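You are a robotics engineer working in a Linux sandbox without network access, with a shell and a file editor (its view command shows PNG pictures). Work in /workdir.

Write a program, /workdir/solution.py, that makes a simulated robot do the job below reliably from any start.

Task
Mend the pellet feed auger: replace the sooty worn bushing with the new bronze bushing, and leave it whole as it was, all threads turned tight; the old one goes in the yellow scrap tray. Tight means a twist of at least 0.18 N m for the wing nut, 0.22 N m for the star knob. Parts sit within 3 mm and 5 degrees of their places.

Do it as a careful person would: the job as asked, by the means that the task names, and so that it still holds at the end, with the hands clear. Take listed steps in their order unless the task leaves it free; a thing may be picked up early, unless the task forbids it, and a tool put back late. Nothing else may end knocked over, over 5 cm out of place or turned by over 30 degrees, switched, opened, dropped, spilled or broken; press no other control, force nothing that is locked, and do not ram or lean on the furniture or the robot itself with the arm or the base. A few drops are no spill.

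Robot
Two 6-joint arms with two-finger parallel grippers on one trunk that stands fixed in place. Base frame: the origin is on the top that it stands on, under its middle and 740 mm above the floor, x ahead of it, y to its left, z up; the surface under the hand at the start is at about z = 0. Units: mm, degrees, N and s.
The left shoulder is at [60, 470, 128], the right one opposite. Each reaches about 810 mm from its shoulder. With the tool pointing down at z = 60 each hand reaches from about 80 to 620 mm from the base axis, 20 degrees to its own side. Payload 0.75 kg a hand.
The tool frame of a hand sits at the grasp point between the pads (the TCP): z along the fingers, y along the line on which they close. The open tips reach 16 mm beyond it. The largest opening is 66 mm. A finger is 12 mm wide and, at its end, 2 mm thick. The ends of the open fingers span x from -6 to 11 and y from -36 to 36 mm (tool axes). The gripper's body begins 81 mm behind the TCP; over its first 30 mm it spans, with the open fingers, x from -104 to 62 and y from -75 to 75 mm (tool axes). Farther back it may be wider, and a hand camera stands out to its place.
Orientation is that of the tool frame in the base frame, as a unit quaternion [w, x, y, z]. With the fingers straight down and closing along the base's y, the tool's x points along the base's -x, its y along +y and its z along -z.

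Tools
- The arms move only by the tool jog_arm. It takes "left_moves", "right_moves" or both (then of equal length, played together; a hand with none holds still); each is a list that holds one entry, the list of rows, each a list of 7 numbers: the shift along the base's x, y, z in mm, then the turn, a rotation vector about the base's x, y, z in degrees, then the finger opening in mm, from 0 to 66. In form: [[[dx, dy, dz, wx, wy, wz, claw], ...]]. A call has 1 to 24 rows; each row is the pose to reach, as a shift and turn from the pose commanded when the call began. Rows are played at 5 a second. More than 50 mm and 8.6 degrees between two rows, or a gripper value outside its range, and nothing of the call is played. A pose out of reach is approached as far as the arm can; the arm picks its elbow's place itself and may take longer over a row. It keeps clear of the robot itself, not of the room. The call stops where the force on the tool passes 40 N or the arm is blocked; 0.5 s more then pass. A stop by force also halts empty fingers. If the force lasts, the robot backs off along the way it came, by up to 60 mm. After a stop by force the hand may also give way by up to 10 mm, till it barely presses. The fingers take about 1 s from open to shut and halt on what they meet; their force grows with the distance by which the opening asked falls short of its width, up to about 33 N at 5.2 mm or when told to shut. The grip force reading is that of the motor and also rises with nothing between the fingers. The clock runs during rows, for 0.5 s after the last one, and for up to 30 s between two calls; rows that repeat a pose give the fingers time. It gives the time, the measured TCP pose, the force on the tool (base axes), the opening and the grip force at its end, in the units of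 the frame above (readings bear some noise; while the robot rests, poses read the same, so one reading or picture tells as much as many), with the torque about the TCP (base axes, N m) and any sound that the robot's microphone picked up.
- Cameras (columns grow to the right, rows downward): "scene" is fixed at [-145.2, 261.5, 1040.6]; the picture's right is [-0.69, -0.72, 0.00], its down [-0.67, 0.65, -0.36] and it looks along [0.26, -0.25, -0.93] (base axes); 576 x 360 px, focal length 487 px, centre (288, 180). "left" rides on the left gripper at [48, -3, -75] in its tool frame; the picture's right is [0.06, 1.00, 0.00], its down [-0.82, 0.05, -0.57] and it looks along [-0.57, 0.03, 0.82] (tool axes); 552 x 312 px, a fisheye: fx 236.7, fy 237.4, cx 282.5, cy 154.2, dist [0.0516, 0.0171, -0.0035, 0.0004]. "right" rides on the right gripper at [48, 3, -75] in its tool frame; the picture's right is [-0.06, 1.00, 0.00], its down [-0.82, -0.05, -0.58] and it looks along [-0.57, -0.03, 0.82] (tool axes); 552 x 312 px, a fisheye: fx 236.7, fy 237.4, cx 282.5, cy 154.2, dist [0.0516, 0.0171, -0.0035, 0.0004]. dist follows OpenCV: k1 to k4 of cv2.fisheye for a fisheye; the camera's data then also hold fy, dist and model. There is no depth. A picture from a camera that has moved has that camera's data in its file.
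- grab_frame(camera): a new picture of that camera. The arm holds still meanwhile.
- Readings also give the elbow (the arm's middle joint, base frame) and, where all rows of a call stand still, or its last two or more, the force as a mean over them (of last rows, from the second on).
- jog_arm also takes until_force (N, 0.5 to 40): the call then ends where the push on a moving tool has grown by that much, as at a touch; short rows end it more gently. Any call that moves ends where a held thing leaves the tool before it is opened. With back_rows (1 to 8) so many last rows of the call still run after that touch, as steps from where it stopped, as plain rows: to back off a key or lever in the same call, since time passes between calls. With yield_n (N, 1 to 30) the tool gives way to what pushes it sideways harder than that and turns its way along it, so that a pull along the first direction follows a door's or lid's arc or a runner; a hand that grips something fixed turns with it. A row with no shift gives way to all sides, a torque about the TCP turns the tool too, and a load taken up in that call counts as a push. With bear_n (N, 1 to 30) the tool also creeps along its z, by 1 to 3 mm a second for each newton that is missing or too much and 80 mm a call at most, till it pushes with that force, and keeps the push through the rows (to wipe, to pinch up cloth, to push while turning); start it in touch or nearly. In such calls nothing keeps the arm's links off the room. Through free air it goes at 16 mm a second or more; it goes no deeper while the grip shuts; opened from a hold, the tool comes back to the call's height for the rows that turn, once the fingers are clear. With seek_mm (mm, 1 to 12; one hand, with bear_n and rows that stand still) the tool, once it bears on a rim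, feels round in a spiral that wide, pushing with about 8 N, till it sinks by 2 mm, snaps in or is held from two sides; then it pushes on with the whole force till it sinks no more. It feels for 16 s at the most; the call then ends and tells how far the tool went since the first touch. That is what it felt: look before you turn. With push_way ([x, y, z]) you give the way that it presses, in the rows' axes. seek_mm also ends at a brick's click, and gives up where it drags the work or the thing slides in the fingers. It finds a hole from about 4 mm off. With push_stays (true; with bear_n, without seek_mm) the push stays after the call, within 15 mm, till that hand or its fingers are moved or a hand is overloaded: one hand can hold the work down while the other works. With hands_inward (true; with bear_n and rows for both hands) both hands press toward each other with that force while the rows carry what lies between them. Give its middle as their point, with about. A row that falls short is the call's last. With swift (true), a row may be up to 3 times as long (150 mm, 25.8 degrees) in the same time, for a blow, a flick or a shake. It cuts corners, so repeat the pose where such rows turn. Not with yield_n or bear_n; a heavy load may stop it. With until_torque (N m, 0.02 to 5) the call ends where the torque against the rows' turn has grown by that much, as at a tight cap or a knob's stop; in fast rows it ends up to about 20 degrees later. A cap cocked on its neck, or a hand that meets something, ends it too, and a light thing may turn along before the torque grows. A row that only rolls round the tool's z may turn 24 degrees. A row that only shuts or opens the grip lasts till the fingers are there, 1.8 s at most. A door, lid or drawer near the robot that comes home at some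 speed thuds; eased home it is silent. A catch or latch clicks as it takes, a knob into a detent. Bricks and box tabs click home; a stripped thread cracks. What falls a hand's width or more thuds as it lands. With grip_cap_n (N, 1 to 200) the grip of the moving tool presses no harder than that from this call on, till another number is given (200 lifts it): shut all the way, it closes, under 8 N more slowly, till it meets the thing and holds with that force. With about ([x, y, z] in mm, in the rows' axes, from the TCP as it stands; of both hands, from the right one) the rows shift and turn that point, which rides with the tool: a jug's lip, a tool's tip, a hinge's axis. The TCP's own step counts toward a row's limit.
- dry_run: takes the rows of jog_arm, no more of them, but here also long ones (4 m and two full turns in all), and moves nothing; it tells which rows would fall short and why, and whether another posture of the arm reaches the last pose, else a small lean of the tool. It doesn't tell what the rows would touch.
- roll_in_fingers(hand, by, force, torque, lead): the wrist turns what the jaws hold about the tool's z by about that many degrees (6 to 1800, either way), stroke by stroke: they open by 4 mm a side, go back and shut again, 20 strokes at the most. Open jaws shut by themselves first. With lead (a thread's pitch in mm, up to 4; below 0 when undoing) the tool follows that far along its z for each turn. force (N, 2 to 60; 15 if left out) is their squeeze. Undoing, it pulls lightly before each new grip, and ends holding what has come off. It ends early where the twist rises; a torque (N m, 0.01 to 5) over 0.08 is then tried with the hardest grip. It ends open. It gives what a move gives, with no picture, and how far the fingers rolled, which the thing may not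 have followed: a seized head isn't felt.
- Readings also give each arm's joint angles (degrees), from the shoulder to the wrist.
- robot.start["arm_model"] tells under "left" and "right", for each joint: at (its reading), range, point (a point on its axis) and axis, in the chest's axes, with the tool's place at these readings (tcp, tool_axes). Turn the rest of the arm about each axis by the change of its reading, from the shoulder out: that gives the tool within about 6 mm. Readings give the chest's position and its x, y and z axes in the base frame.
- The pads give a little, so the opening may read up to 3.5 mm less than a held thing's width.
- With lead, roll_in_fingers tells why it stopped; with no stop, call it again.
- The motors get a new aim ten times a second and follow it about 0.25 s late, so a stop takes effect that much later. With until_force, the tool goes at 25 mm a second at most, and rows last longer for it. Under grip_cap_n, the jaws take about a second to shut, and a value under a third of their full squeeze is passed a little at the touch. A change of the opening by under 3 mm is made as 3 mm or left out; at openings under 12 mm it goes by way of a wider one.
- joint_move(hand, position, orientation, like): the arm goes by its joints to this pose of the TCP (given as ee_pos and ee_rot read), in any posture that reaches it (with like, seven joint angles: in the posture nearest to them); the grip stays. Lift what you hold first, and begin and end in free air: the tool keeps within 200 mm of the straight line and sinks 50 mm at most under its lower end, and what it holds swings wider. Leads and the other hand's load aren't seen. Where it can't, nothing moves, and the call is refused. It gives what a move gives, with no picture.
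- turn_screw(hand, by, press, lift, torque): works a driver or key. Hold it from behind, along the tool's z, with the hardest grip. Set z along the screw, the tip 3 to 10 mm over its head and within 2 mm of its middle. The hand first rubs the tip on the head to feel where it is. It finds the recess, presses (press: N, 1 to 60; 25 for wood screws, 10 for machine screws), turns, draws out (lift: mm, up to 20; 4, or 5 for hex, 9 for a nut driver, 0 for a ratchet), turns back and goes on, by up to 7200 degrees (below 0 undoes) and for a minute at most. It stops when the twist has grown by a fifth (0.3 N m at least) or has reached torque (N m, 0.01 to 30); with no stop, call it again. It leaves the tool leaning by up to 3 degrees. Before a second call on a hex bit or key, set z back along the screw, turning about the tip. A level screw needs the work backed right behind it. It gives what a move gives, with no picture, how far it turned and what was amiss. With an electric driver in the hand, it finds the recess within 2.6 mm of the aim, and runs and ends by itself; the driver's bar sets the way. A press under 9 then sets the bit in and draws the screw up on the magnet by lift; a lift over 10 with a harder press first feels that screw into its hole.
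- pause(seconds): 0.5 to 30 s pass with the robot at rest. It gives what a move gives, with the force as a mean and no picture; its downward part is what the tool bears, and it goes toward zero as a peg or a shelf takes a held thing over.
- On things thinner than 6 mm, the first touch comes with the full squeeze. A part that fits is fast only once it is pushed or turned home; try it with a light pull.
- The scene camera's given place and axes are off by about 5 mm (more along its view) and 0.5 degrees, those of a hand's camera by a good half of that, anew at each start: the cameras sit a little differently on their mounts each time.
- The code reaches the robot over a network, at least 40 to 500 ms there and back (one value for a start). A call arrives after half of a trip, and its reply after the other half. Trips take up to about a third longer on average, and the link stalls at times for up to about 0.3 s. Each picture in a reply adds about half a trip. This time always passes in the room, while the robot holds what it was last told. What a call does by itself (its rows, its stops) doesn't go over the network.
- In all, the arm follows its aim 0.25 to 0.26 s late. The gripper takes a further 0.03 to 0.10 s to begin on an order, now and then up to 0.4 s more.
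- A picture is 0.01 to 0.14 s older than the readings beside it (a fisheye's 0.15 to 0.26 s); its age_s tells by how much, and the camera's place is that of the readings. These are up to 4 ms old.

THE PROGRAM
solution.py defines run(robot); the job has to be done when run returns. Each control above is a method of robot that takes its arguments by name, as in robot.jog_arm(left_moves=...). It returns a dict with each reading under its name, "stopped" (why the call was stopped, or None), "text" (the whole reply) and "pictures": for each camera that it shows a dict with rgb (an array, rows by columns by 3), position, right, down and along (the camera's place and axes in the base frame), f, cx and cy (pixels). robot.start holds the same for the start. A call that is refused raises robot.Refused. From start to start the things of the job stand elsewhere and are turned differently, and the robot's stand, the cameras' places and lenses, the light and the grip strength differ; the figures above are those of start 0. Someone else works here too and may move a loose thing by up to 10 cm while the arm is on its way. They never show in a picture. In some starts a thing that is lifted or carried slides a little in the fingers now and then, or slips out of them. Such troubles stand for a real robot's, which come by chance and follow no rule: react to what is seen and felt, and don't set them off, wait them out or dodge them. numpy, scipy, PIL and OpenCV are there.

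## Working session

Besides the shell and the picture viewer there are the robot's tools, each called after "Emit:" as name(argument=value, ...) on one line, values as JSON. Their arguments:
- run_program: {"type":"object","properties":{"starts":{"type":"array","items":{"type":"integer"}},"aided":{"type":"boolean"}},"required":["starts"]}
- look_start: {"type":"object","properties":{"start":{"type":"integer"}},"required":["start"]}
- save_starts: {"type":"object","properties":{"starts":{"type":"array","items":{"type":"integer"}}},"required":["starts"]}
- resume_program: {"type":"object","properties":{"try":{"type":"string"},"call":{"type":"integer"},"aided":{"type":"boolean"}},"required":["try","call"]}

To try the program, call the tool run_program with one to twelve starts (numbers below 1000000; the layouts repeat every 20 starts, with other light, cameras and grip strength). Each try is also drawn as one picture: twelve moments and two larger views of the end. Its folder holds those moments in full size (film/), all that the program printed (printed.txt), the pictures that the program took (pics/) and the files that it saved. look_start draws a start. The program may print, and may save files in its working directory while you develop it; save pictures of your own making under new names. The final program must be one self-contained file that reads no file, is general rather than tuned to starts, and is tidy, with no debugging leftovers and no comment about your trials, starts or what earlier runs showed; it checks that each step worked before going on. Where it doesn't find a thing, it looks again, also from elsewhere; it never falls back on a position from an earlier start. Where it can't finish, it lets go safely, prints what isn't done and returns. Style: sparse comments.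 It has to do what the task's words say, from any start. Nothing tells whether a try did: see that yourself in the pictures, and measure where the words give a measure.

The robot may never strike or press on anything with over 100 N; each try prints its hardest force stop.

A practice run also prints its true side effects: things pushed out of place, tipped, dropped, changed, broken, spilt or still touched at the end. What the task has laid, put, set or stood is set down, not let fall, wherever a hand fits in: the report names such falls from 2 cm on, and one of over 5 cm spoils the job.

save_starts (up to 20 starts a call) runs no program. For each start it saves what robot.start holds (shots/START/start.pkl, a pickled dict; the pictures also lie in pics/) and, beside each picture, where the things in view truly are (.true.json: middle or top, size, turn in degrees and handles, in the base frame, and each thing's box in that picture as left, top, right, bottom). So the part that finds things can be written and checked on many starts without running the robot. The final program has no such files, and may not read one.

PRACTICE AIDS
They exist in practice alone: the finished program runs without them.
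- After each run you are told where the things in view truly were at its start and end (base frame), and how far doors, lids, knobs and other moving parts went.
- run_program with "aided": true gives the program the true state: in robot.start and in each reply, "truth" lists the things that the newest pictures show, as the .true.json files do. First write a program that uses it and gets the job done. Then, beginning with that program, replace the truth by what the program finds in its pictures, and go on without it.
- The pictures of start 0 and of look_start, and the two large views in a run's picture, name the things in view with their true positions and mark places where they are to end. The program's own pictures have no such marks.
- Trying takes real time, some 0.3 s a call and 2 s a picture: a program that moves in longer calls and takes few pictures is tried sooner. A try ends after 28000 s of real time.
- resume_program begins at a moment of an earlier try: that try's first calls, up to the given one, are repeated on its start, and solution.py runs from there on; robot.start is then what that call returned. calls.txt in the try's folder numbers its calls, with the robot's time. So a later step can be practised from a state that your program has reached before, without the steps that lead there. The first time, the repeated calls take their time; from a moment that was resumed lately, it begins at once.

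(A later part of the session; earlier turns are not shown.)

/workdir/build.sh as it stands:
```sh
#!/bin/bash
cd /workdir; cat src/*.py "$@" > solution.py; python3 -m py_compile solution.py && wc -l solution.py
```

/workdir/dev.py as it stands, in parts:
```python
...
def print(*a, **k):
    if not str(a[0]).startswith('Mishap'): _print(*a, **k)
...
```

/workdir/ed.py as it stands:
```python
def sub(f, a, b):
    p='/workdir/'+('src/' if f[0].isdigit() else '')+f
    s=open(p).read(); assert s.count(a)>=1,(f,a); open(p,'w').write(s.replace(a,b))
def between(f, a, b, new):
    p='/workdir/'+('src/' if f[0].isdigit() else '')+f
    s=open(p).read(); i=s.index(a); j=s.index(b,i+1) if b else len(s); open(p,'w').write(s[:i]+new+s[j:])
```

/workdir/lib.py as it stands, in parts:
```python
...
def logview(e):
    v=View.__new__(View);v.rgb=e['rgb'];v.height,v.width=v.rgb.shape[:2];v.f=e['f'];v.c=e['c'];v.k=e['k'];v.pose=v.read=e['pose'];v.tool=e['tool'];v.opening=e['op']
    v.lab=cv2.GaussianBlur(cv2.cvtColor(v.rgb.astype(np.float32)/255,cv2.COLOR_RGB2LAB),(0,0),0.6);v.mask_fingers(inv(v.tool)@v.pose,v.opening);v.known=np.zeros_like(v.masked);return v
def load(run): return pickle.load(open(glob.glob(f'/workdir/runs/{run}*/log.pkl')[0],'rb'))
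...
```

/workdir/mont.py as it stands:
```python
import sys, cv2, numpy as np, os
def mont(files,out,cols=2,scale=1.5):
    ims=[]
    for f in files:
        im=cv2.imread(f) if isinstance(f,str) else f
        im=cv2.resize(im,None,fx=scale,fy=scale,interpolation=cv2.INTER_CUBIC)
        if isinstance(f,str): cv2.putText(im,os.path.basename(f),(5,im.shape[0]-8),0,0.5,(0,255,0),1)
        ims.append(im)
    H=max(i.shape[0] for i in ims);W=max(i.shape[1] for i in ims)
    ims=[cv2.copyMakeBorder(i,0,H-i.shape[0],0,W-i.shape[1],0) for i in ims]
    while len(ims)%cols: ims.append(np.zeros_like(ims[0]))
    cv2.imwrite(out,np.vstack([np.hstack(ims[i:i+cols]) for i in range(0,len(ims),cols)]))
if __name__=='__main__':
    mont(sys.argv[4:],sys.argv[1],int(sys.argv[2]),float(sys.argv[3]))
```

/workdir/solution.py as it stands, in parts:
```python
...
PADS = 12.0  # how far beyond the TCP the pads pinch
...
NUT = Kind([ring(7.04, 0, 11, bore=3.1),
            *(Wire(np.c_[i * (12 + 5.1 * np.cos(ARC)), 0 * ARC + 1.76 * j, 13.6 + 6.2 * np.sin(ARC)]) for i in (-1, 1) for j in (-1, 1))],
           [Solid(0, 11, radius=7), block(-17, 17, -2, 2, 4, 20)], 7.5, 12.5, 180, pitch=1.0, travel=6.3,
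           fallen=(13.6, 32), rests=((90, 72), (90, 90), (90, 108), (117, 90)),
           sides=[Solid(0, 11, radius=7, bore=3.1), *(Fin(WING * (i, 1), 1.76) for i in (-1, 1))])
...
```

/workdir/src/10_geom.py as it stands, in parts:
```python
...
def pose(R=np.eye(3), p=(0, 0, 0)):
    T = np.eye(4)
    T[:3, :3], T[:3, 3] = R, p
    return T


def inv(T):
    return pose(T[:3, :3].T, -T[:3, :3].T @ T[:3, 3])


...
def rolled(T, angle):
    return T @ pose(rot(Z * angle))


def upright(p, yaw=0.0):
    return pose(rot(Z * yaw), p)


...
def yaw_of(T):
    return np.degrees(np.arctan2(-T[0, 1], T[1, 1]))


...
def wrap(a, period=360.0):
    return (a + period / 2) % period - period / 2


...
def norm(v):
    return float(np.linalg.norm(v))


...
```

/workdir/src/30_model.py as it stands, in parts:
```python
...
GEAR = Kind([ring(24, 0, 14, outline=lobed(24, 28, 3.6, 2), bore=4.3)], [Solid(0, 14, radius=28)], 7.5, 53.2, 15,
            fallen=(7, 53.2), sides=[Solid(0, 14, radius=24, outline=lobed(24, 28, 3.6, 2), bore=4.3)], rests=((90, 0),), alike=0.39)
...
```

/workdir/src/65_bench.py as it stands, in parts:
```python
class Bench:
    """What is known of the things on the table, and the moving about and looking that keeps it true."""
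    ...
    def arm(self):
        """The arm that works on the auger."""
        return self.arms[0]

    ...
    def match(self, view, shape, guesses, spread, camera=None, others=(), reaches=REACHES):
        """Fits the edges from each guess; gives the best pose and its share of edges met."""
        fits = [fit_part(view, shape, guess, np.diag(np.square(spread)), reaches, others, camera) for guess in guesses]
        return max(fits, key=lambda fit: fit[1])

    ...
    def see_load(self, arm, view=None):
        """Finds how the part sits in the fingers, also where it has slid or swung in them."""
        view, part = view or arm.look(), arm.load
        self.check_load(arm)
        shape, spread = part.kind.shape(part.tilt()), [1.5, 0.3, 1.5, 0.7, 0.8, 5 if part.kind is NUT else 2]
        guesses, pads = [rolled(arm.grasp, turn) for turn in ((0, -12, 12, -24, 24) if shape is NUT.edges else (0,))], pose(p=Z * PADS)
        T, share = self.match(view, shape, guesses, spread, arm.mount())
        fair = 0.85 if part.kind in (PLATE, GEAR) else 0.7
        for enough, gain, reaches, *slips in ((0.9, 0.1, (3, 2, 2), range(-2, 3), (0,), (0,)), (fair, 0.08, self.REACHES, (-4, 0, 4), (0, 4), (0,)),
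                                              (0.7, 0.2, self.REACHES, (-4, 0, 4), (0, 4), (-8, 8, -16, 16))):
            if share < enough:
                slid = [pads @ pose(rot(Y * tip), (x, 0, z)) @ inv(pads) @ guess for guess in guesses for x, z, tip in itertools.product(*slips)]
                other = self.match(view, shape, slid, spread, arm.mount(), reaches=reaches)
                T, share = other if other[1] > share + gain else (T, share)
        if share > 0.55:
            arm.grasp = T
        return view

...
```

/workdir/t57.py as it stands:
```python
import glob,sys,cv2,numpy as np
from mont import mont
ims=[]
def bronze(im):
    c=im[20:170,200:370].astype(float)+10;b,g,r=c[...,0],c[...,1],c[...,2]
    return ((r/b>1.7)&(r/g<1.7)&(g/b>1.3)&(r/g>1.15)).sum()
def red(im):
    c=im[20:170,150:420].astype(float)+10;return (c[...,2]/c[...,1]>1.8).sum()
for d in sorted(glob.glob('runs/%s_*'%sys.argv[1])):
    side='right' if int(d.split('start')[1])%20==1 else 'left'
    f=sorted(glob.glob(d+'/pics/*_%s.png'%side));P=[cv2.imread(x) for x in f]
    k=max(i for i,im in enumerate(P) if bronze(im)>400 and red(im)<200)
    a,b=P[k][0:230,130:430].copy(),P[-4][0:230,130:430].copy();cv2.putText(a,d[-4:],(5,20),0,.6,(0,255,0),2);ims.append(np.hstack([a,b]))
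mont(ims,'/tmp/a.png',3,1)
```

Emit:
run_program(starts=[2032,3009,3010,3011,3012,3013,3014,3015,3016,3017,3018,3019], aided=false)

```text
start 2032: the program ran to its end; ended at 1447 s after 625 calls; force stops 0; side effects: none; picture: runs/068_start2032/film.png
truly, at the start (base frame, mm): new bronze bushing middle [141.0, 191.0, 12.0], turned 27.0 degrees; retainer plate middle [135.0, 60.0, 111.0], turned -90.0 degrees; drive gear middle [135.0, 60.0, 143.0], turned -90.0 degrees; wing nut middle [135.0, 115.0, 126.0], turned -90.0 degrees; wing nut middle [135.0, 5.0, 126.0], turned -90.0 degrees; star knob middle [135.0, 60.0, 164.0], turned -90.0 degrees; yellow scrap tray inside top [130.0, -230.0, 4.0], turned -90.0 degrees; leaflet middle [361.0, 177.0, 133.0], turned -96.0 degrees; yellow scrap tray middle [130.0, -230.0, 13.0], turned -90.0 degrees
truly, at the end (base frame, mm): retainer plate middle [135.0, 60.0, 111.0], turned -91.0 degrees; drive gear middle [135.0, 59.0, 143.0], turned -90.0 degrees; wing nut middle [135.0, 115.0, 126.0], turned -39.0 degrees; wing nut middle [135.0, 5.0, 126.0], turned -27.0 degrees; star knob middle [135.0, 60.0, 164.0], turned 28.0 degrees; sooty worn bushing middle [132.0, -220.0, 16.0], turned -98.0 degrees; yellow scrap tray inside top [130.0, -230.0, 4.0], turned -90.0 degrees; leaflet middle [361.0, 177.0, 133.0], turned -96.0 degrees
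Mishap: the second wing nut does not get down to its spot.
The auger is mended and the worn bushing is in the tray.

start 3009: the program ran to its end; ended at 1339 s after 723 calls; force stops 0; side effects: none; picture: runs/068_start3009/film.png
truly, at the start (base frame, mm): new bronze bushing middle [119.0, 221.0, 12.0], turned 69.0 degrees; retainer plate middle [185.0, 110.0, 111.0], turned -90.0 degrees; drive gear middle [185.0, 110.0, 143.0], turned -90.0 degrees; wing nut middle [185.0, 165.0, 126.0], turned -90.0 degrees; wing nut middle [185.0, 55.0, 126.0], turned -90.0 degrees; star knob middle [185.0, 110.0, 164.0], turned -90.0 degrees; yellow scrap tray inside top [180.0, -180.0, 4.0], turned -90.0 degrees; leaflet middle [483.0, 54.0, 133.0], turned -104.0 degrees; yellow scrap tray middle [180.0, -180.0, 13.0], turned -90.0 degrees
truly, at the end (base frame, mm): retainer plate middle [184.0, 111.0, 111.0], turned -90.0 degrees; drive gear middle [185.0, 111.0, 143.0], turned 150.0 degrees; wing nut middle [185.0, 165.0, 126.0], turned -103.0 degrees; wing nut middle [185.0, 55.0, 126.0], turned -117.0 degrees; star knob middle [185.0, 110.0, 164.0], turned 31.0 degrees; sooty worn bushing middle [180.0, -156.0, 16.0], turned 34.0 degrees; yellow scrap tray inside top [180.0, -180.0, 4.0], turned -90.0 degrees; enamel mug middle [550.0, 690.0, 40.0], turned 50.0 degrees
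Mishap: the drive gear is not where it was.
The auger is mended and the worn bushing is in the tray.

start 3010: the program ran to its end; ended at 1334 s after 732 calls; force stops 0; side effects: none; picture: runs/068_start3010/film.png
truly, at the start (base frame, mm): new bronze bushing middle [301.0, 160.0, 12.0], turned 121.0 degrees; retainer plate middle [285.0, 10.0, 111.0], turned -90.0 degrees; drive gear middle [285.0, 10.0, 143.0], turned -90.0 degrees; wing nut middle [285.0, 65.0, 126.0], turned -90.0 degrees; wing nut middle [285.0, -45.0, 126.0], turned -90.0 degrees; star knob middle [285.0, 10.0, 164.0], turned -90.0 degrees; yellow scrap tray inside top [144.0, -152.0, 4.0], turned -176.0 degrees; yellow scrap tray middle [144.0, -152.0, 13.0], turned -176.0 degrees; leaflet middle [570.0, -118.0, 133.0], turned -71.0 degrees
truly, at the end (base frame, mm): retainer plate middle [285.0, 10.0, 111.0], turned -90.0 degrees; drive gear middle [285.0, 10.0, 143.0], turned -90.0 degrees; wing nut middle [285.0, 65.0, 126.0], turned -56.0 degrees; wing nut middle [285.0, -45.0, 126.0], turned 54.0 degrees; star knob middle [285.0, 10.0, 164.0], turned 47.0 degrees; sooty worn bushing middle [146.0, -151.0, 16.0], turned 139.0 degrees; yellow scrap tray inside top [144.0, -152.0, 4.0], turned -176.0 degrees
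Mishap: the second wing nut does not turn.
Mishap: the star knob does not go on.
The auger is mended and the worn bushing is in the tray.

start 3011: the program ran to its end; ended at 1269 s after 626 calls; force stops 0; side effects: none; picture: runs/068_start3011/film.png
truly, at the start (base frame, mm): new bronze bushing middle [157.0, -35.0, 12.0], turned -12.0 degrees; retainer plate middle [185.0, 110.0, 111.0], turned -90.0 degrees; drive gear middle [185.0, 110.0, 143.0], turned -90.0 degrees; wing nut middle [185.0, 165.0, 126.0], turned -90.0 degrees; wing nut middle [185.0, 55.0, 126.0], turned -90.0 degrees; star knob middle [185.0, 110.0, 164.0], turned -90.0 degrees; yellow scrap tray inside top [180.0, -180.0, 4.0], turned -90.0 degrees; leaflet middle [448.0, 233.0, 133.0], turned -106.0 degrees; yellow scrap tray middle [180.0, -180.0, 13.0], turned -90.0 degrees
truly, at the end (base frame, mm): retainer plate middle [185.0, 110.0, 111.0], turned -90.0 degrees; drive gear middle [185.0, 110.0, 143.0], turned -90.0 degrees; wing nut middle [185.0, 165.0, 126.0], turned -87.0 degrees; wing nut middle [185.0, 55.0, 126.0], turned -102.0 degrees; star knob middle [185.0, 110.0, 164.0], turned 27.0 degrees; sooty worn bushing middle [181.0, -171.0, 16.0], turned 7.0 degrees; yellow scrap tray inside top [180.0, -180.0, 4.0], turned -90.0 degrees; leaflet middle [448.0, 233.0, 133.0], turned -106.0 degrees; enamel mug middle [550.0, 690.0, 40.0], turned 50.0 degrees
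The auger is mended and the worn bushing is in the tray.

start 3012: the program ran to its end; ended at 1146 s after 608 calls; force stops 0; side effects: none; picture: runs/068_start3012/film.png
truly, at the start (base frame, mm): new bronze bushing middle [141.0, 191.0, 12.0], turned 27.0 degrees; retainer plate middle [135.0, 60.0, 111.0], turned -90.0 degrees; drive gear middle [135.0, 60.0, 143.0], turned -90.0 degrees; wing nut middle [135.0, 115.0, 126.0], turned -90.0 degrees; wing nut middle [135.0, 5.0, 126.0], turned -90.0 degrees; star knob middle [135.0, 60.0, 164.0], turned -90.0 degrees; yellow scrap tray inside top [130.0, -230.0, 4.0], turned -90.0 degrees; leaflet middle [361.0, 177.0, 133.0], turned -96.0 degrees; yellow scrap tray middle [130.0, -230.0, 13.0], turned -90.0 degrees
truly, at the end (base frame, mm): retainer plate middle [135.0, 60.0, 111.0], turned -90.0 degrees; drive gear middle [135.0, 59.0, 143.0], turned -90.0 degrees; wing nut middle [135.0, 115.0, 126.0], turned -79.0 degrees; wing nut middle [135.0, 5.0, 126.0], turned -34.0 degrees; star knob middle [135.0, 60.0, 164.0], turned 32.0 degrees; sooty worn bushing middle [132.0, -208.0, 16.0], turned -100.0 degrees; yellow scrap tray inside top [130.0, -230.0, 4.0], turned -90.0 degrees; enamel mug middle [500.0, 640.0, 40.0], turned 50.0 degrees; leaflet middle [361.0, 177.0, 133.0], turned -96.0 degrees
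The auger is mended and the worn bushing is in the tray.

start 3013: the program ran to its end; ended at 1072 s after 582 calls; force stops 0; side effects: none; picture: runs/068_start3013/film.png
truly, at the start (base frame, mm): new bronze bushing middle [364.0, 222.0, 12.0], turned 61.0 degrees; retainer plate middle [285.0, 110.0, 111.0], turned -90.0 degrees; drive gear middle [285.0, 110.0, 143.0], turned -90.0 degrees; wing nut middle [285.0, 165.0, 126.0], turned -90.0 degrees; wing nut middle [285.0, 55.0, 126.0], turned -90.0 degrees; star knob middle [285.0, 110.0, 164.0], turned -90.0 degrees; yellow scrap tray inside top [280.0, -180.0, 4.0], turned -90.0 degrees; leaflet middle [562.0, 78.0, 133.0], turned -96.0 degrees; yellow scrap tray middle [280.0, -180.0, 13.0], turned -90.0 degrees
truly, at the end (base frame, mm): retainer plate middle [285.0, 111.0, 111.0], turned -90.0 degrees; drive gear middle [285.0, 110.0, 143.0], turned -90.0 degrees; wing nut middle [285.0, 165.0, 126.0], turned -69.0 degrees; wing nut middle [285.0, 55.0, 126.0], turned -84.0 degrees; star knob middle [285.0, 110.0, 164.0], turned 59.0 degrees; sooty worn bushing middle [280.0, -142.0, 16.0], turned -19.0 degrees; yellow scrap tray inside top [280.0, -180.0, 4.0], turned -90.0 degrees
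The auger is mended and the worn bushing is in the tray.

start 3014: the program ran to its end; ended at 1382 s after 662 calls; force stops 0; side effects: none; picture: runs/068_start3014/film.png
truly, at the start (base frame, mm): new bronze bushing middle [129.0, 98.0, 12.0], turned -89.0 degrees; retainer plate middle [235.0, 60.0, 111.0], turned -90.0 degrees; drive gear middle [235.0, 60.0, 143.0], turned -90.0 degrees; wing nut middle [235.0, 115.0, 126.0], turned -90.0 degrees; wing nut middle [235.0, 5.0, 126.0], turned -90.0 degrees; star knob middle [235.0, 60.0, 164.0], turned -90.0 degrees; yellow scrap tray inside top [166.0, -105.0, 4.0], turned -121.0 degrees; leaflet middle [434.0, 33.0, 133.0], turned -106.0 degrees
truly, at the end (base frame, mm): retainer plate middle [235.0, 60.0, 111.0], turned -90.0 degrees; drive gear middle [235.0, 61.0, 143.0], turned -90.0 degrees; wing nut middle [235.0, 115.0, 126.0], turned -41.0 degrees; wing nut middle [235.0, 5.0, 126.0], turned -100.0 degrees; star knob middle [235.0, 60.0, 164.0], turned 29.0 degrees; sooty worn bushing middle [184.0, -100.0, 16.0], turned -152.0 degrees; yellow scrap tray inside top [166.0, -105.0, 4.0], turned -121.0 degrees; enamel mug middle [600.0, 640.0, 40.0], turned 50.0 degrees
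The auger is mended and the worn bushing is in the tray.

start 3015: the program ran to its end; ended at 1266 s after 658 calls; force stops 0; side effects: none; picture: runs/068_start3015/film.png
truly, at the start (base frame, mm): new bronze bushing middle [233.0, -50.0, 12.0], turned -30.0 degrees; retainer plate middle [185.0, 110.0, 111.0], turned -90.0 degrees; drive gear middle [185.0, 110.0, 143.0], turned -90.0 degrees; wing nut middle [185.0, 165.0, 126.0], turned -90.0 degrees; wing nut middle [185.0, 55.0, 126.0], turned -90.0 degrees; star knob middle [185.0, 110.0, 164.0], turned -90.0 degrees; yellow scrap tray inside top [180.0, -180.0, 4.0], turned -90.0 degrees; leaflet middle [471.0, -8.0, 133.0], turned -101.0 degrees; yellow scrap tray middle [180.0, -180.0, 13.0], turned -90.0 degrees
truly, at the end (base frame, mm): retainer plate middle [185.0, 111.0, 111.0], turned -90.0 degrees; drive gear middle [186.0, 110.0, 143.0], turned -90.0 degrees; wing nut middle [185.0, 165.0, 126.0], turned -91.0 degrees; wing nut middle [185.0, 55.0, 126.0], turned -116.0 degrees; star knob middle [185.0, 110.0, 164.0], turned 31.0 degrees; sooty worn bushing middle [180.0, -155.0, 16.0], turned 75.0 degrees; yellow scrap tray inside top [180.0, -180.0, 4.0], turned -90.0 degrees
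The auger is mended and the worn bushing is in the tray.

start 3016: the program ran to its end; ended at 1155 s after 651 calls; force stops 0; side effects: none; picture: runs/068_start3016/film.png
truly, at the start (base frame, mm): new bronze bushing middle [108.0, -15.0, 12.0], turned 96.0 degrees; retainer plate middle [285.0, 110.0, 111.0], turned -90.0 degrees; drive gear middle [285.0, 110.0, 143.0], turned -90.0 degrees; wing nut middle [285.0, 165.0, 126.0], turned -90.0 degrees; wing nut middle [285.0, 55.0, 126.0], turned -90.0 degrees; star knob middle [285.0, 110.0, 164.0], turned -90.0 degrees; yellow scrap tray inside top [280.0, -180.0, 4.0], turned -90.0 degrees; leaflet middle [474.0, 128.0, 133.0], turned -82.0 degrees; yellow scrap tray middle [280.0, -180.0, 13.0], turned -90.0 degrees
truly, at the end (base frame, mm): retainer plate middle [286.0, 109.0, 111.0], turned -90.0 degrees; drive gear middle [285.0, 110.0, 143.0], turned -90.0 degrees; wing nut middle [285.0, 165.0, 126.0], turned -74.0 degrees; wing nut middle [285.0, 55.0, 126.0], turned -84.0 degrees; star knob middle [285.0, 110.0, 164.0], turned 43.0 degrees; sooty worn bushing middle [280.0, -146.0, 16.0], turned 113.0 degrees; yellow scrap tray inside top [280.0, -180.0, 4.0], turned -90.0 degrees; yellow scrap tray middle [280.0, -180.0, 13.0], turned -90.0 degrees
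The auger is mended and the worn bushing is in the tray.

start 3017: the program ran to its end; ended at 1256 s after 609 calls; force stops 0; side effects: none; picture: runs/068_start3017/film.png
truly, at the start (base frame, mm): new bronze bushing middle [281.0, -32.0, 12.0], turned -115.0 degrees; retainer plate middle [185.0, 110.0, 111.0], turned -90.0 degrees; drive gear middle [185.0, 110.0, 143.0], turned -90.0 degrees; wing nut middle [185.0, 165.0, 126.0], turned -90.0 degrees; wing nut middle [185.0, 55.0, 126.0], turned -90.0 degrees; star knob middle [185.0, 110.0, 164.0], turned -90.0 degrees; yellow scrap tray inside top [180.0, -180.0, 4.0], turned -90.0 degrees; leaflet middle [429.0, 119.0, 133.0], turned -90.0 degrees; yellow scrap tray middle [180.0, -180.0, 13.0], turned -90.0 degrees
truly, at the end (base frame, mm): retainer plate middle [185.0, 109.0, 111.0], turned -90.0 degrees; drive gear middle [185.0, 110.0, 143.0], turned -90.0 degrees; wing nut middle [185.0, 165.0, 126.0], turned -98.0 degrees; wing nut middle [185.0, 55.0, 126.0], turned -101.0 degrees; star knob middle [185.0, 110.0, 164.0], turned -89.0 degrees; sooty worn bushing middle [181.0, -170.0, 16.0], turned 52.0 degrees; yellow scrap tray inside top [180.0, -180.0, 4.0], turned -90.0 degrees; enamel mug middle [550.0, 690.0, 40.0], turned 50.0 degrees; leaflet middle [429.0, 119.0, 133.0], turned -90.0 degrees
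The auger is mended and the worn bushing is in the tray.

start 3018: the program ran to its end; ended at 1261 s after 660 calls; force stops 0; side effects: none; picture: runs/068_start3018/film.png
truly, at the start (base frame, mm): new bronze bushing middle [186.0, 8.0, 12.0], turned 169.0 degrees; retainer plate middle [285.0, 110.0, 111.0], turned -90.0 degrees; drive gear middle [285.0, 110.0, 143.0], turned -90.0 degrees; wing nut middle [285.0, 165.0, 126.0], turned -90.0 degrees; wing nut middle [285.0, 55.0, 126.0], turned -90.0 degrees; star knob middle [285.0, 110.0, 164.0], turned -90.0 degrees; yellow scrap tray inside top [280.0, -180.0, 4.0], turned -90.0 degrees; yellow scrap tray middle [280.0, -180.0, 13.0], turned -90.0 degrees; leaflet middle [510.0, 47.0, 133.0], turned -106.0 degrees
truly, at the end (base frame, mm): retainer plate middle [284.0, 111.0, 111.0], turned -90.0 degrees; drive gear middle [285.0, 110.0, 143.0], turned -90.0 degrees; wing nut middle [285.0, 165.0, 126.0], turned -74.0 degrees; wing nut middle [285.0, 55.0, 126.0], turned -56.0 degrees; star knob middle [285.0, 110.0, 164.0], turned 46.0 degrees; sooty worn bushing middle [280.0, -144.0, 16.0], turned 115.0 degrees; yellow scrap tray inside top [280.0, -180.0, 4.0], turned -90.0 degrees
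The auger is mended and the worn bushing is in the tray.

start 3019: the program ran to its end; ended at 1150 s after 644 calls; force stops 0; side effects: none; picture: runs/068_start3019/film.png
truly, at the start (base frame, mm): new bronze bushing middle [297.0, 37.0, 12.0], turned -171.0 degrees; retainer plate middle [185.0, 110.0, 111.0], turned -90.0 degrees; drive gear middle [185.0, 110.0, 143.0], turned -90.0 degrees; wing nut middle [185.0, 165.0, 126.0], turned -90.0 degrees; wing nut middle [185.0, 55.0, 126.0], turned -90.0 degrees; star knob middle [185.0, 110.0, 164.0], turned -90.0 degrees; yellow scrap tray inside top [180.0, -180.0, 4.0], turned -90.0 degrees; leaflet middle [469.0, 21.0, 133.0], turned -101.0 degrees; yellow scrap tray middle [180.0, -180.0, 13.0], turned -90.0 degrees
truly, at the end (base frame, mm): retainer plate middle [185.0, 111.0, 111.0], turned -90.0 degrees; drive gear middle [185.0, 110.0, 143.0], turned 156.0 degrees; wing nut middle [185.0, 165.0, 126.0], turned -89.0 degrees; wing nut middle [185.0, 55.0, 126.0], turned -117.0 degrees; star knob middle [185.0, 110.0, 164.0], turned 43.0 degrees; sooty worn bushing middle [178.0, -170.0, 16.0], turned -54.0 degrees; yellow scrap tray inside top [180.0, -180.0, 4.0], turned -90.0 degrees
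Mishap: the drive gear is not where it was.
The auger is mended and the worn bushing is in the tray.
```

```bash
cd /workdir && python3 t57.py 068 && cat > t60.py <<'E'
from lib import *
for d in sorted(glob.glob('runs/06[45]_*'))[:14]:
    L=pickle.load(open(d+'/log.pkl','rb'));out=[]
    for e in L:
        for t in e['truth'] or []:
            if t['name']=='drive gear':
                s='%.0f:%.1f'%(t['centre'][2],t['yaw'])
                if not out or out[-1]!=s: out.append(s)
    print(d[5:],' '.join(out))
E
timeout 200 python3 t60.py; python3 - <<'E'
import json,glob
for f in glob.glob('/workdir/shots/0/pics/*scene*.true.json'):
    j=json.load(open(f))
    for t in (j if isinstance(j,list) else j.get('things',j)):
        if t['name'] in('drive gear','retainer plate','new bronze bushing'): print(t)
E
```

```text
064_start1060 143:-90.0 183:-90.0 42:-30.0 7:-30.0 43:-30.0 7:-31.0 42:-32.0 184:-90.0 154:-90.0 143:-90.0
064_start1072 143:-90.0 182:-90.0 42:-1.0 7:-2.0 43:-2.0 187:-90.0 143:-90.0 143:-91.0
064_start1080 143:-90.0 181:-90.0 39:120.0 7:120.0 42:120.0 183:-90.0 154:-90.0 143:-90.0
064_start1092 143:-90.0 182:-90.0 40:-1.0 7:-2.0 43:-1.0 183:-90.0 155:-90.0 143:-90.0
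064_start1100 143:-90.0 180:-90.0 45:-121.0 7:-120.0 43:-120.0 183:-90.0 143:-91.0
064_start1101 143:90.0 183:90.0 42:179.0 7:179.0 41:179.0 182:90.0 152:90.0 143:90.0
064_start1108 143:-90.0 182:-90.0 42:31.0 7:30.0 42:30.0 184:-90.0 143:-90.0
064_start1110 143:-90.0 182:-90.0 38:-66.0 7:-61.0 45:-61.0 186:-90.0 151:-90.0 143:-90.0
064_start1112 143:-90.0 181:-90.0 38:0.0 7:-1.0
064_start1114 143:-90.0 183:-90.0 42:-28.0 7:-28.0 43:-28.0 185:-90.0 176:-90.0 143:-90.0
064_start1120 143:-90.0 180:-90.0 43:-90.0 7:-90.0 42:-90.0 181:0.0 152:0.0 143:0.0
064_start1132 143:-90.0 183:-90.0 43:-121.0 7:-122.0 41:-121.0 181:-90.0 43:119.0 7:119.0 7:120.0 42:120.0 7:121.0 43:120.0 184:-45.0 143:-45.0
065_start1140 143:-90.0 181:-90.0 44:-120.0 7:-120.0 43:-119.0 182:-90.0 153:-90.0 143:-90.0
065_start1144 143:-90.0 143:-89.0 183:-90.0 43:-155.0 7:-151.0 44:-151.0 183:-90.0 143:-90.0
{'name': 'new bronze bushing', 'centre': [176.0, 203.0, 12.0], 'size': [34.0, 34.0, 24.0], 'yaw': 128.0, 'tilt': 0, 'foot_top_z': [0.0, 24.0], 'box': [195, 222, 212, 238]}
{'name': 'retainer plate', 'centre': [135.0, 60.0, 111.0], 'size': [140.0, 40.0, 10.0], 'yaw': -90.0, 'tilt': 0, 'foot_top_z': [106.0, 116.0], 'box': [231, 156, 295, 215]}
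{'name': 'drive gear', 'centre': [135.0, 60.0, 143.0], 'size': [54.0, 54.0, 14.0], 'yaw': -90.0, 'tilt': 0, 'foot_top_z': [136.0, 150.0], 'box': [248, 165, 276, 193]}
```

View /tmp/a.png

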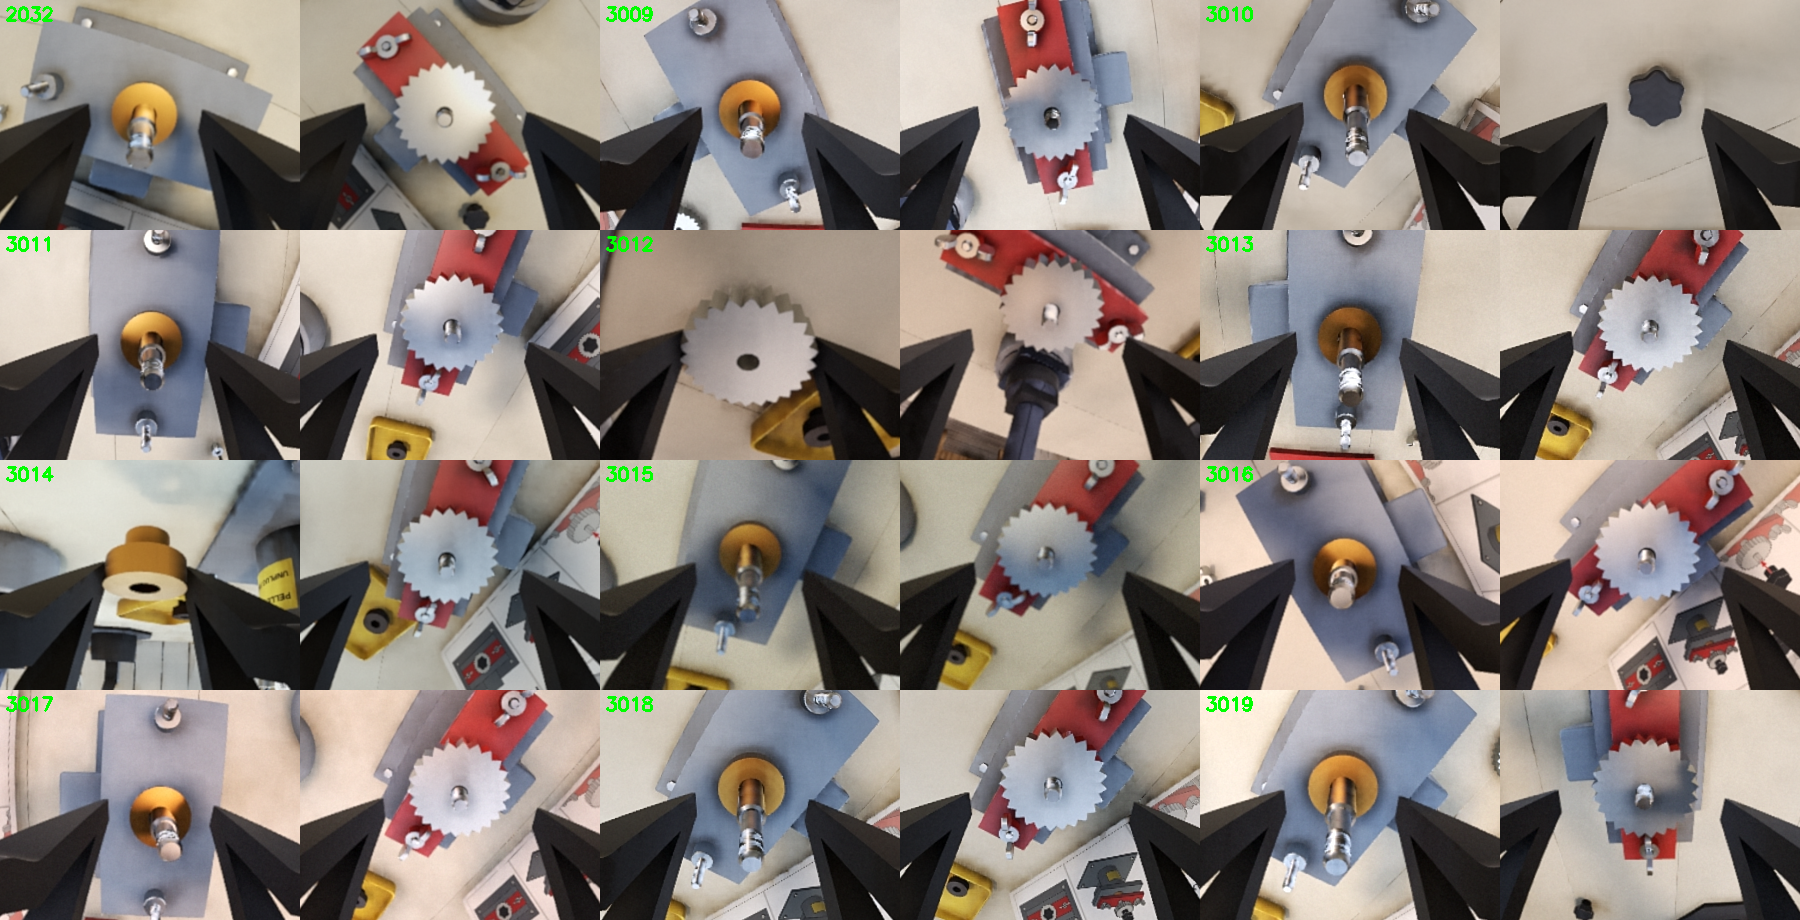

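```bash
cd /workdir && cat t57.py; cat > t61.py <<'E'
from lib import *
res=[]
for d in sorted(glob.glob('runs/06[45]_*'))[:12]:
    L=pickle.load(open(d+'/log.pkl','rb'))
    for e in L:
        th=[t for t in e['truth'] or [] if t['name']=='drive gear']
        if e['tool'] is None or not th or not 50<e['op']<56: continue
        t=th[0];G=upright(np.r_[t['centre'][:2],t['centre'][2]-7],t['yaw']);g=inv(e['tool'])@G
        if norm(g[:3,3])>40 or t['centre'][2]<170: continue
        v=logview(e);cam=inv(e['tool'])@e['pose']
        m=lambda gs,sp=[1.5,.3,1.5,.7,.8,2]:Bench.match(None,v,GEAR.edges,gs,sp,cam)
        T,s=m([pose(p=(x,y,0))@g for x in(-3,0,3) for y in(-3,0,3)],[2,2,2,.7,.8,2]);T,s=m([T])
        row='%s base %.2f |'%(d[-4:],s)
        for off in (0,4,6,-7):
            a,sa=m([rolled(T,off)]);b,sb=m([rolled(T,off+k) for k in (0,-5,5)])
            f=lambda U:'%+.1f/%.1fmm'%(wrap(yaw_of(inv(T)@U),15),norm(U[:3,3]-T[:3,3]))
            row+=' [%d] one %s %.2f three %s %.2f'%(off,f(a),sa,f(b),sb)
        print(row,flush=True);break
E
timeout 200 python3 t61.py
```

```text
import glob,sys,cv2,numpy as np
from mont import mont
ims=[]
def bronze(im):
    c=im[20:170,200:370].astype(float)+10;b,g,r=c[...,0],c[...,1],c[...,2]
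    return ((r/b>1.7)&(r/g<1.7)&(g/b>1.3)&(r/g>1.15)).sum()
def red(im):
    c=im[20:170,150:420].astype(float)+10;return (c[...,2]/c[...,1]>1.8).sum()
for d in sorted(glob.glob('runs/%s_*'%sys.argv[1])):
    side='right' if int(d.split('start')[1])%20==1 else 'left'
    f=sorted(glob.glob(d+'/pics/*_%s.png'%side));P=[cv2.imread(x) for x in f]
    k=max(i for i,im in enumerate(P) if bronze(im)>400 and red(im)<200)
    a,b=P[k][0:230,130:430].copy(),P[-4][0:230,130:430].copy();cv2.putText(a,d[-4:],(5,20),0,.6,(0,255,0),2);ims.append(np.hstack([a,b]))
mont(ims,'/tmp/a.png',3,1)
1060 base 0.98 | [0] one -0.0/0.1mm 0.99 three -0.0/0.1mm 0.99 [4] one +0.9/1.5mm 0.68 three -0.0/0.1mm 0.99 [6] one +3.8/0.7mm 0.37 three -0.0/0.1mm 0.99 [-7] one -6.9/0.3mm 0.31 three -0.0/0.1mm 0.99
1072 base 0.98 | [0] one +0.0/0.0mm 0.98 three +0.0/0.0mm 0.98 [4] one +0.0/0.1mm 0.97 three +0.0/0.0mm 0.98 [6] one +6.4/1.1mm 0.24 three +0.0/0.0mm 0.98 [-7] one -6.7/2.5mm 0.26 three +0.0/0.1mm 0.98
1080 base 0.98 | [0] one -0.0/0.0mm 0.98 three -0.0/0.0mm 0.98 [4] one +0.2/0.3mm 0.80 three -0.0/0.0mm 0.97 [6] one +6.5/1.6mm 0.26 three -0.0/0.0mm 0.98 [-7] one +7.5/1.3mm 0.29 three -0.0/0.0mm 0.98
1092 base 0.98 | [0] one +0.0/0.0mm 0.98 three +0.1/0.1mm 0.98 [4] one +0.1/0.0mm 0.98 three +0.1/0.0mm 0.98 [6] one +3.5/0.9mm 0.28 three +0.0/0.0mm 0.98 [-7] one -6.8/0.1mm 0.27 three +0.0/0.0mm 0.98
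1100 base 0.23 | [0] one -0.0/0.1mm 0.22 three -0.0/0.1mm 0.22 [4] one +4.1/1.2mm 0.16 three -0.3/0.1mm 0.22 [6] one +5.7/1.4mm 0.19 three +0.2/0.1mm 0.24 [-7] one +7.3/0.2mm 0.16 three +2.4/0.2mm 0.18
1101 base 0.15 | [0] one +0.1/0.4mm 0.12 three +0.1/0.4mm 0.12 [4] one +3.8/0.7mm 0.10 three -0.2/1.0mm 0.13 [6] one +5.7/0.5mm 0.09 three +0.3/0.1mm 0.14 [-7] one -7.2/0.1mm 0.09 three -1.2/0.2mm 0.11
1108 base 0.97 | [0] one -0.0/0.0mm 0.97 three +0.0/0.0mm 0.98 [4] one +0.0/0.0mm 0.97 three +0.0/0.0mm 0.97 [6] one +3.1/3.6mm 0.46 three -0.0/0.0mm 0.98 [-7] one -5.7/0.9mm 0.20 three -0.0/0.0mm 0.97
1110 base 0.16 | [0] one -0.2/0.5mm 0.17 three -0.2/0.5mm 0.17 [4] one +3.6/0.5mm 0.12 three -0.4/0.3mm 0.17 [6] one +6.0/1.0mm 0.14 three +0.4/0.4mm 0.17 [-7] one -7.2/0.5mm 0.16 three -7.2/0.5mm 0.16
1112 base 0.28 | [0] one -0.1/0.3mm 0.32 three -0.1/0.3mm 0.32 [4] one +3.2/0.4mm 0.18 three -0.3/0.2mm 0.28 [6] one +6.6/0.2mm 0.22 three +0.3/0.1mm 0.28 [-7] one -7.2/0.9mm 0.24 three -7.2/0.9mm 0.24
1114 base 0.19 | [0] one +0.0/0.3mm 0.22 three +0.0/0.3mm 0.22 [4] one +3.6/1.7mm 0.24 three +3.6/1.7mm 0.24 [6] one +6.1/0.5mm 0.24 three +0.4/0.2mm 0.24 [-7] one -7.0/0.7mm 0.18 three -1.6/0.6mm 0.27
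1120 base 0.98 | [0] one -0.0/0.1mm 0.98 three -0.0/0.1mm 0.98 [4] one -0.0/0.1mm 0.98 three -0.0/0.1mm 0.98 [6] one +2.5/2.6mm 0.35 three -0.0/0.0mm 0.98 [-7] one -5.8/0.2mm 0.20 three -0.0/0.0mm 0.98
1132 base 0.22 | [0] one -0.0/0.5mm 0.23 three +4.6/0.6mm 0.23 [4] one +4.0/0.3mm 0.20 three -0.3/0.5mm 0.24 [6] one +5.4/0.5mm 0.21 three +5.4/0.5mm 0.21 [-7] one -7.2/0.6mm 0.24 three -7.2/0.6mm 0.24
```

```bash
cd /workdir && cat > t62.py <<'E'
import glob,cv2,numpy as np
rows=[]
for n in (3012,3014):
    sc=[]
    for f in sorted(glob.glob(f'runs/068_start{n}/pics/*left.png')):
        im=cv2.imread(f);h=cv2.cvtColor(im,cv2.COLOR_BGR2HSV)[60:240,200:360]
        sc.append((((h[...,0]>8)&(h[...,0]<21)&(h[...,1]>130)&(h[...,2]>70)).sum(),f))
    fs=[f for s,f in sc if s>700][-4:];print(fs)
    rows.append(np.hstack([cv2.putText(cv2.imread(f)[20:290,110:450].copy(),f'{n} '+f.split('/')[-1],(5,18),0,.6,(0,255,0),2) for f in fs]+[np.zeros((270,340,3),np.uint8)]*(4-len(fs))))
cv2.imwrite('/tmp/b.png',np.vstack(rows))
E
python3 t62.py
```

```text
['runs/068_start3012/pics/385_left.png', 'runs/068_start3012/pics/419_left.png', 'runs/068_start3012/pics/572_left.png', 'runs/068_start3012/pics/578_left.png']
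['runs/068_start3014/pics/384_left.png', 'runs/068_start3014/pics/391_left.png', 'runs/068_start3014/pics/395_left.png', 'runs/068_start3014/pics/404_left.png']
```

View /tmp/b.png

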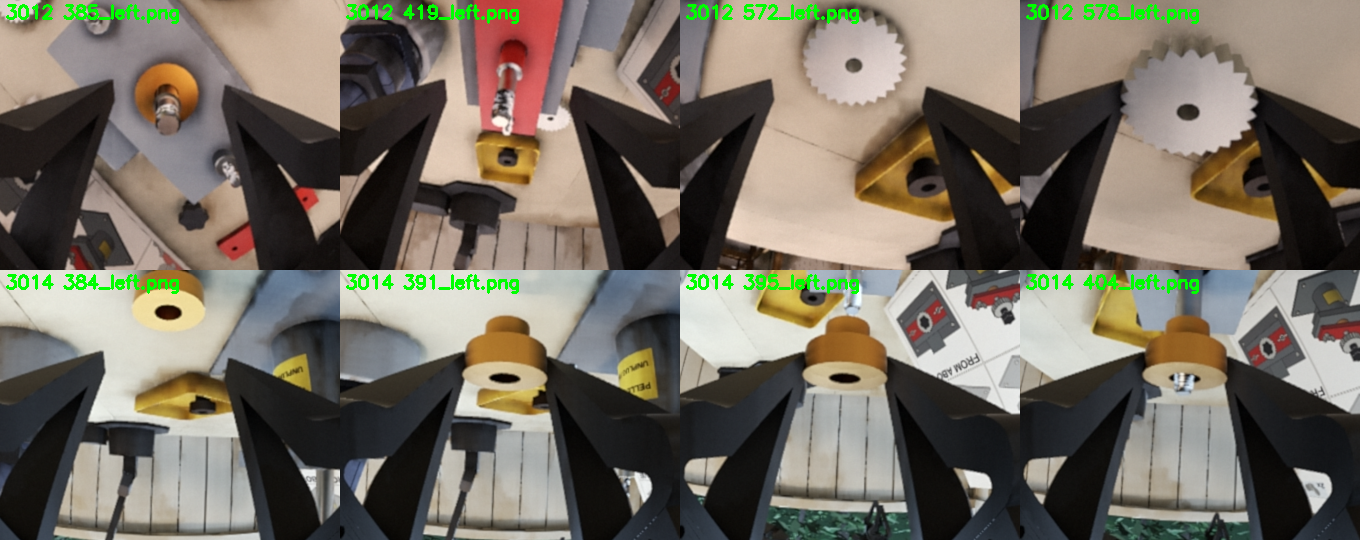

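```bash
cd /workdir && cat > a.py <<'E'
from ed import *
sub('65_bench.py','''        guesses, pads = [rolled(arm.grasp, turn) for turn in ((0, -12, 12, -24, 24) if shape is NUT.edges else (0,))], pose(p=Z * PADS)
''','''        turns = (0, -12, 12, -24, 24) if shape is NUT.edges else (0, -5, 5) if shape is GEAR.edges else (0,)
        guesses, pads = [rolled(arm.grasp, turn) for turn in turns], pose(p=Z * PADS)
''')
E
python3 a.py && ./build.sh && diff solution.py old/solution_068.py; cp solution.py old/solution_069.py
python3 - <<'E'
import glob,cv2,numpy as np
fs=[f for f in sorted(glob.glob('/workdir/runs/068_start3014/pics/*left.png')) if 404<int(f.split('/')[-1][:3])][:8]
ims=[cv2.putText(cv2.imread(f)[0:270,110:450].copy(),f.split('/')[-1],(5,18),0,.6,(0,255,0),2) for f in fs]
cv2.imwrite('/tmp/b.png',np.vstack([np.hstack(ims[:4]),np.hstack(ims[4:])]))
E
```

```text
2185 solution.py
1487,1488c1487
<         turns = (0, -12, 12, -24, 24) if shape is NUT.edges else (0, -5, 5) if shape is GEAR.edges else (0,)
<         guesses, pads = [rolled(arm.grasp, turn) for turn in turns], pose(p=Z * PADS)
---
>         guesses, pads = [rolled(arm.grasp, turn) for turn in ((0, -12, 12, -24, 24) if shape is NUT.edges else (0,))], pose(p=Z * PADS)
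```

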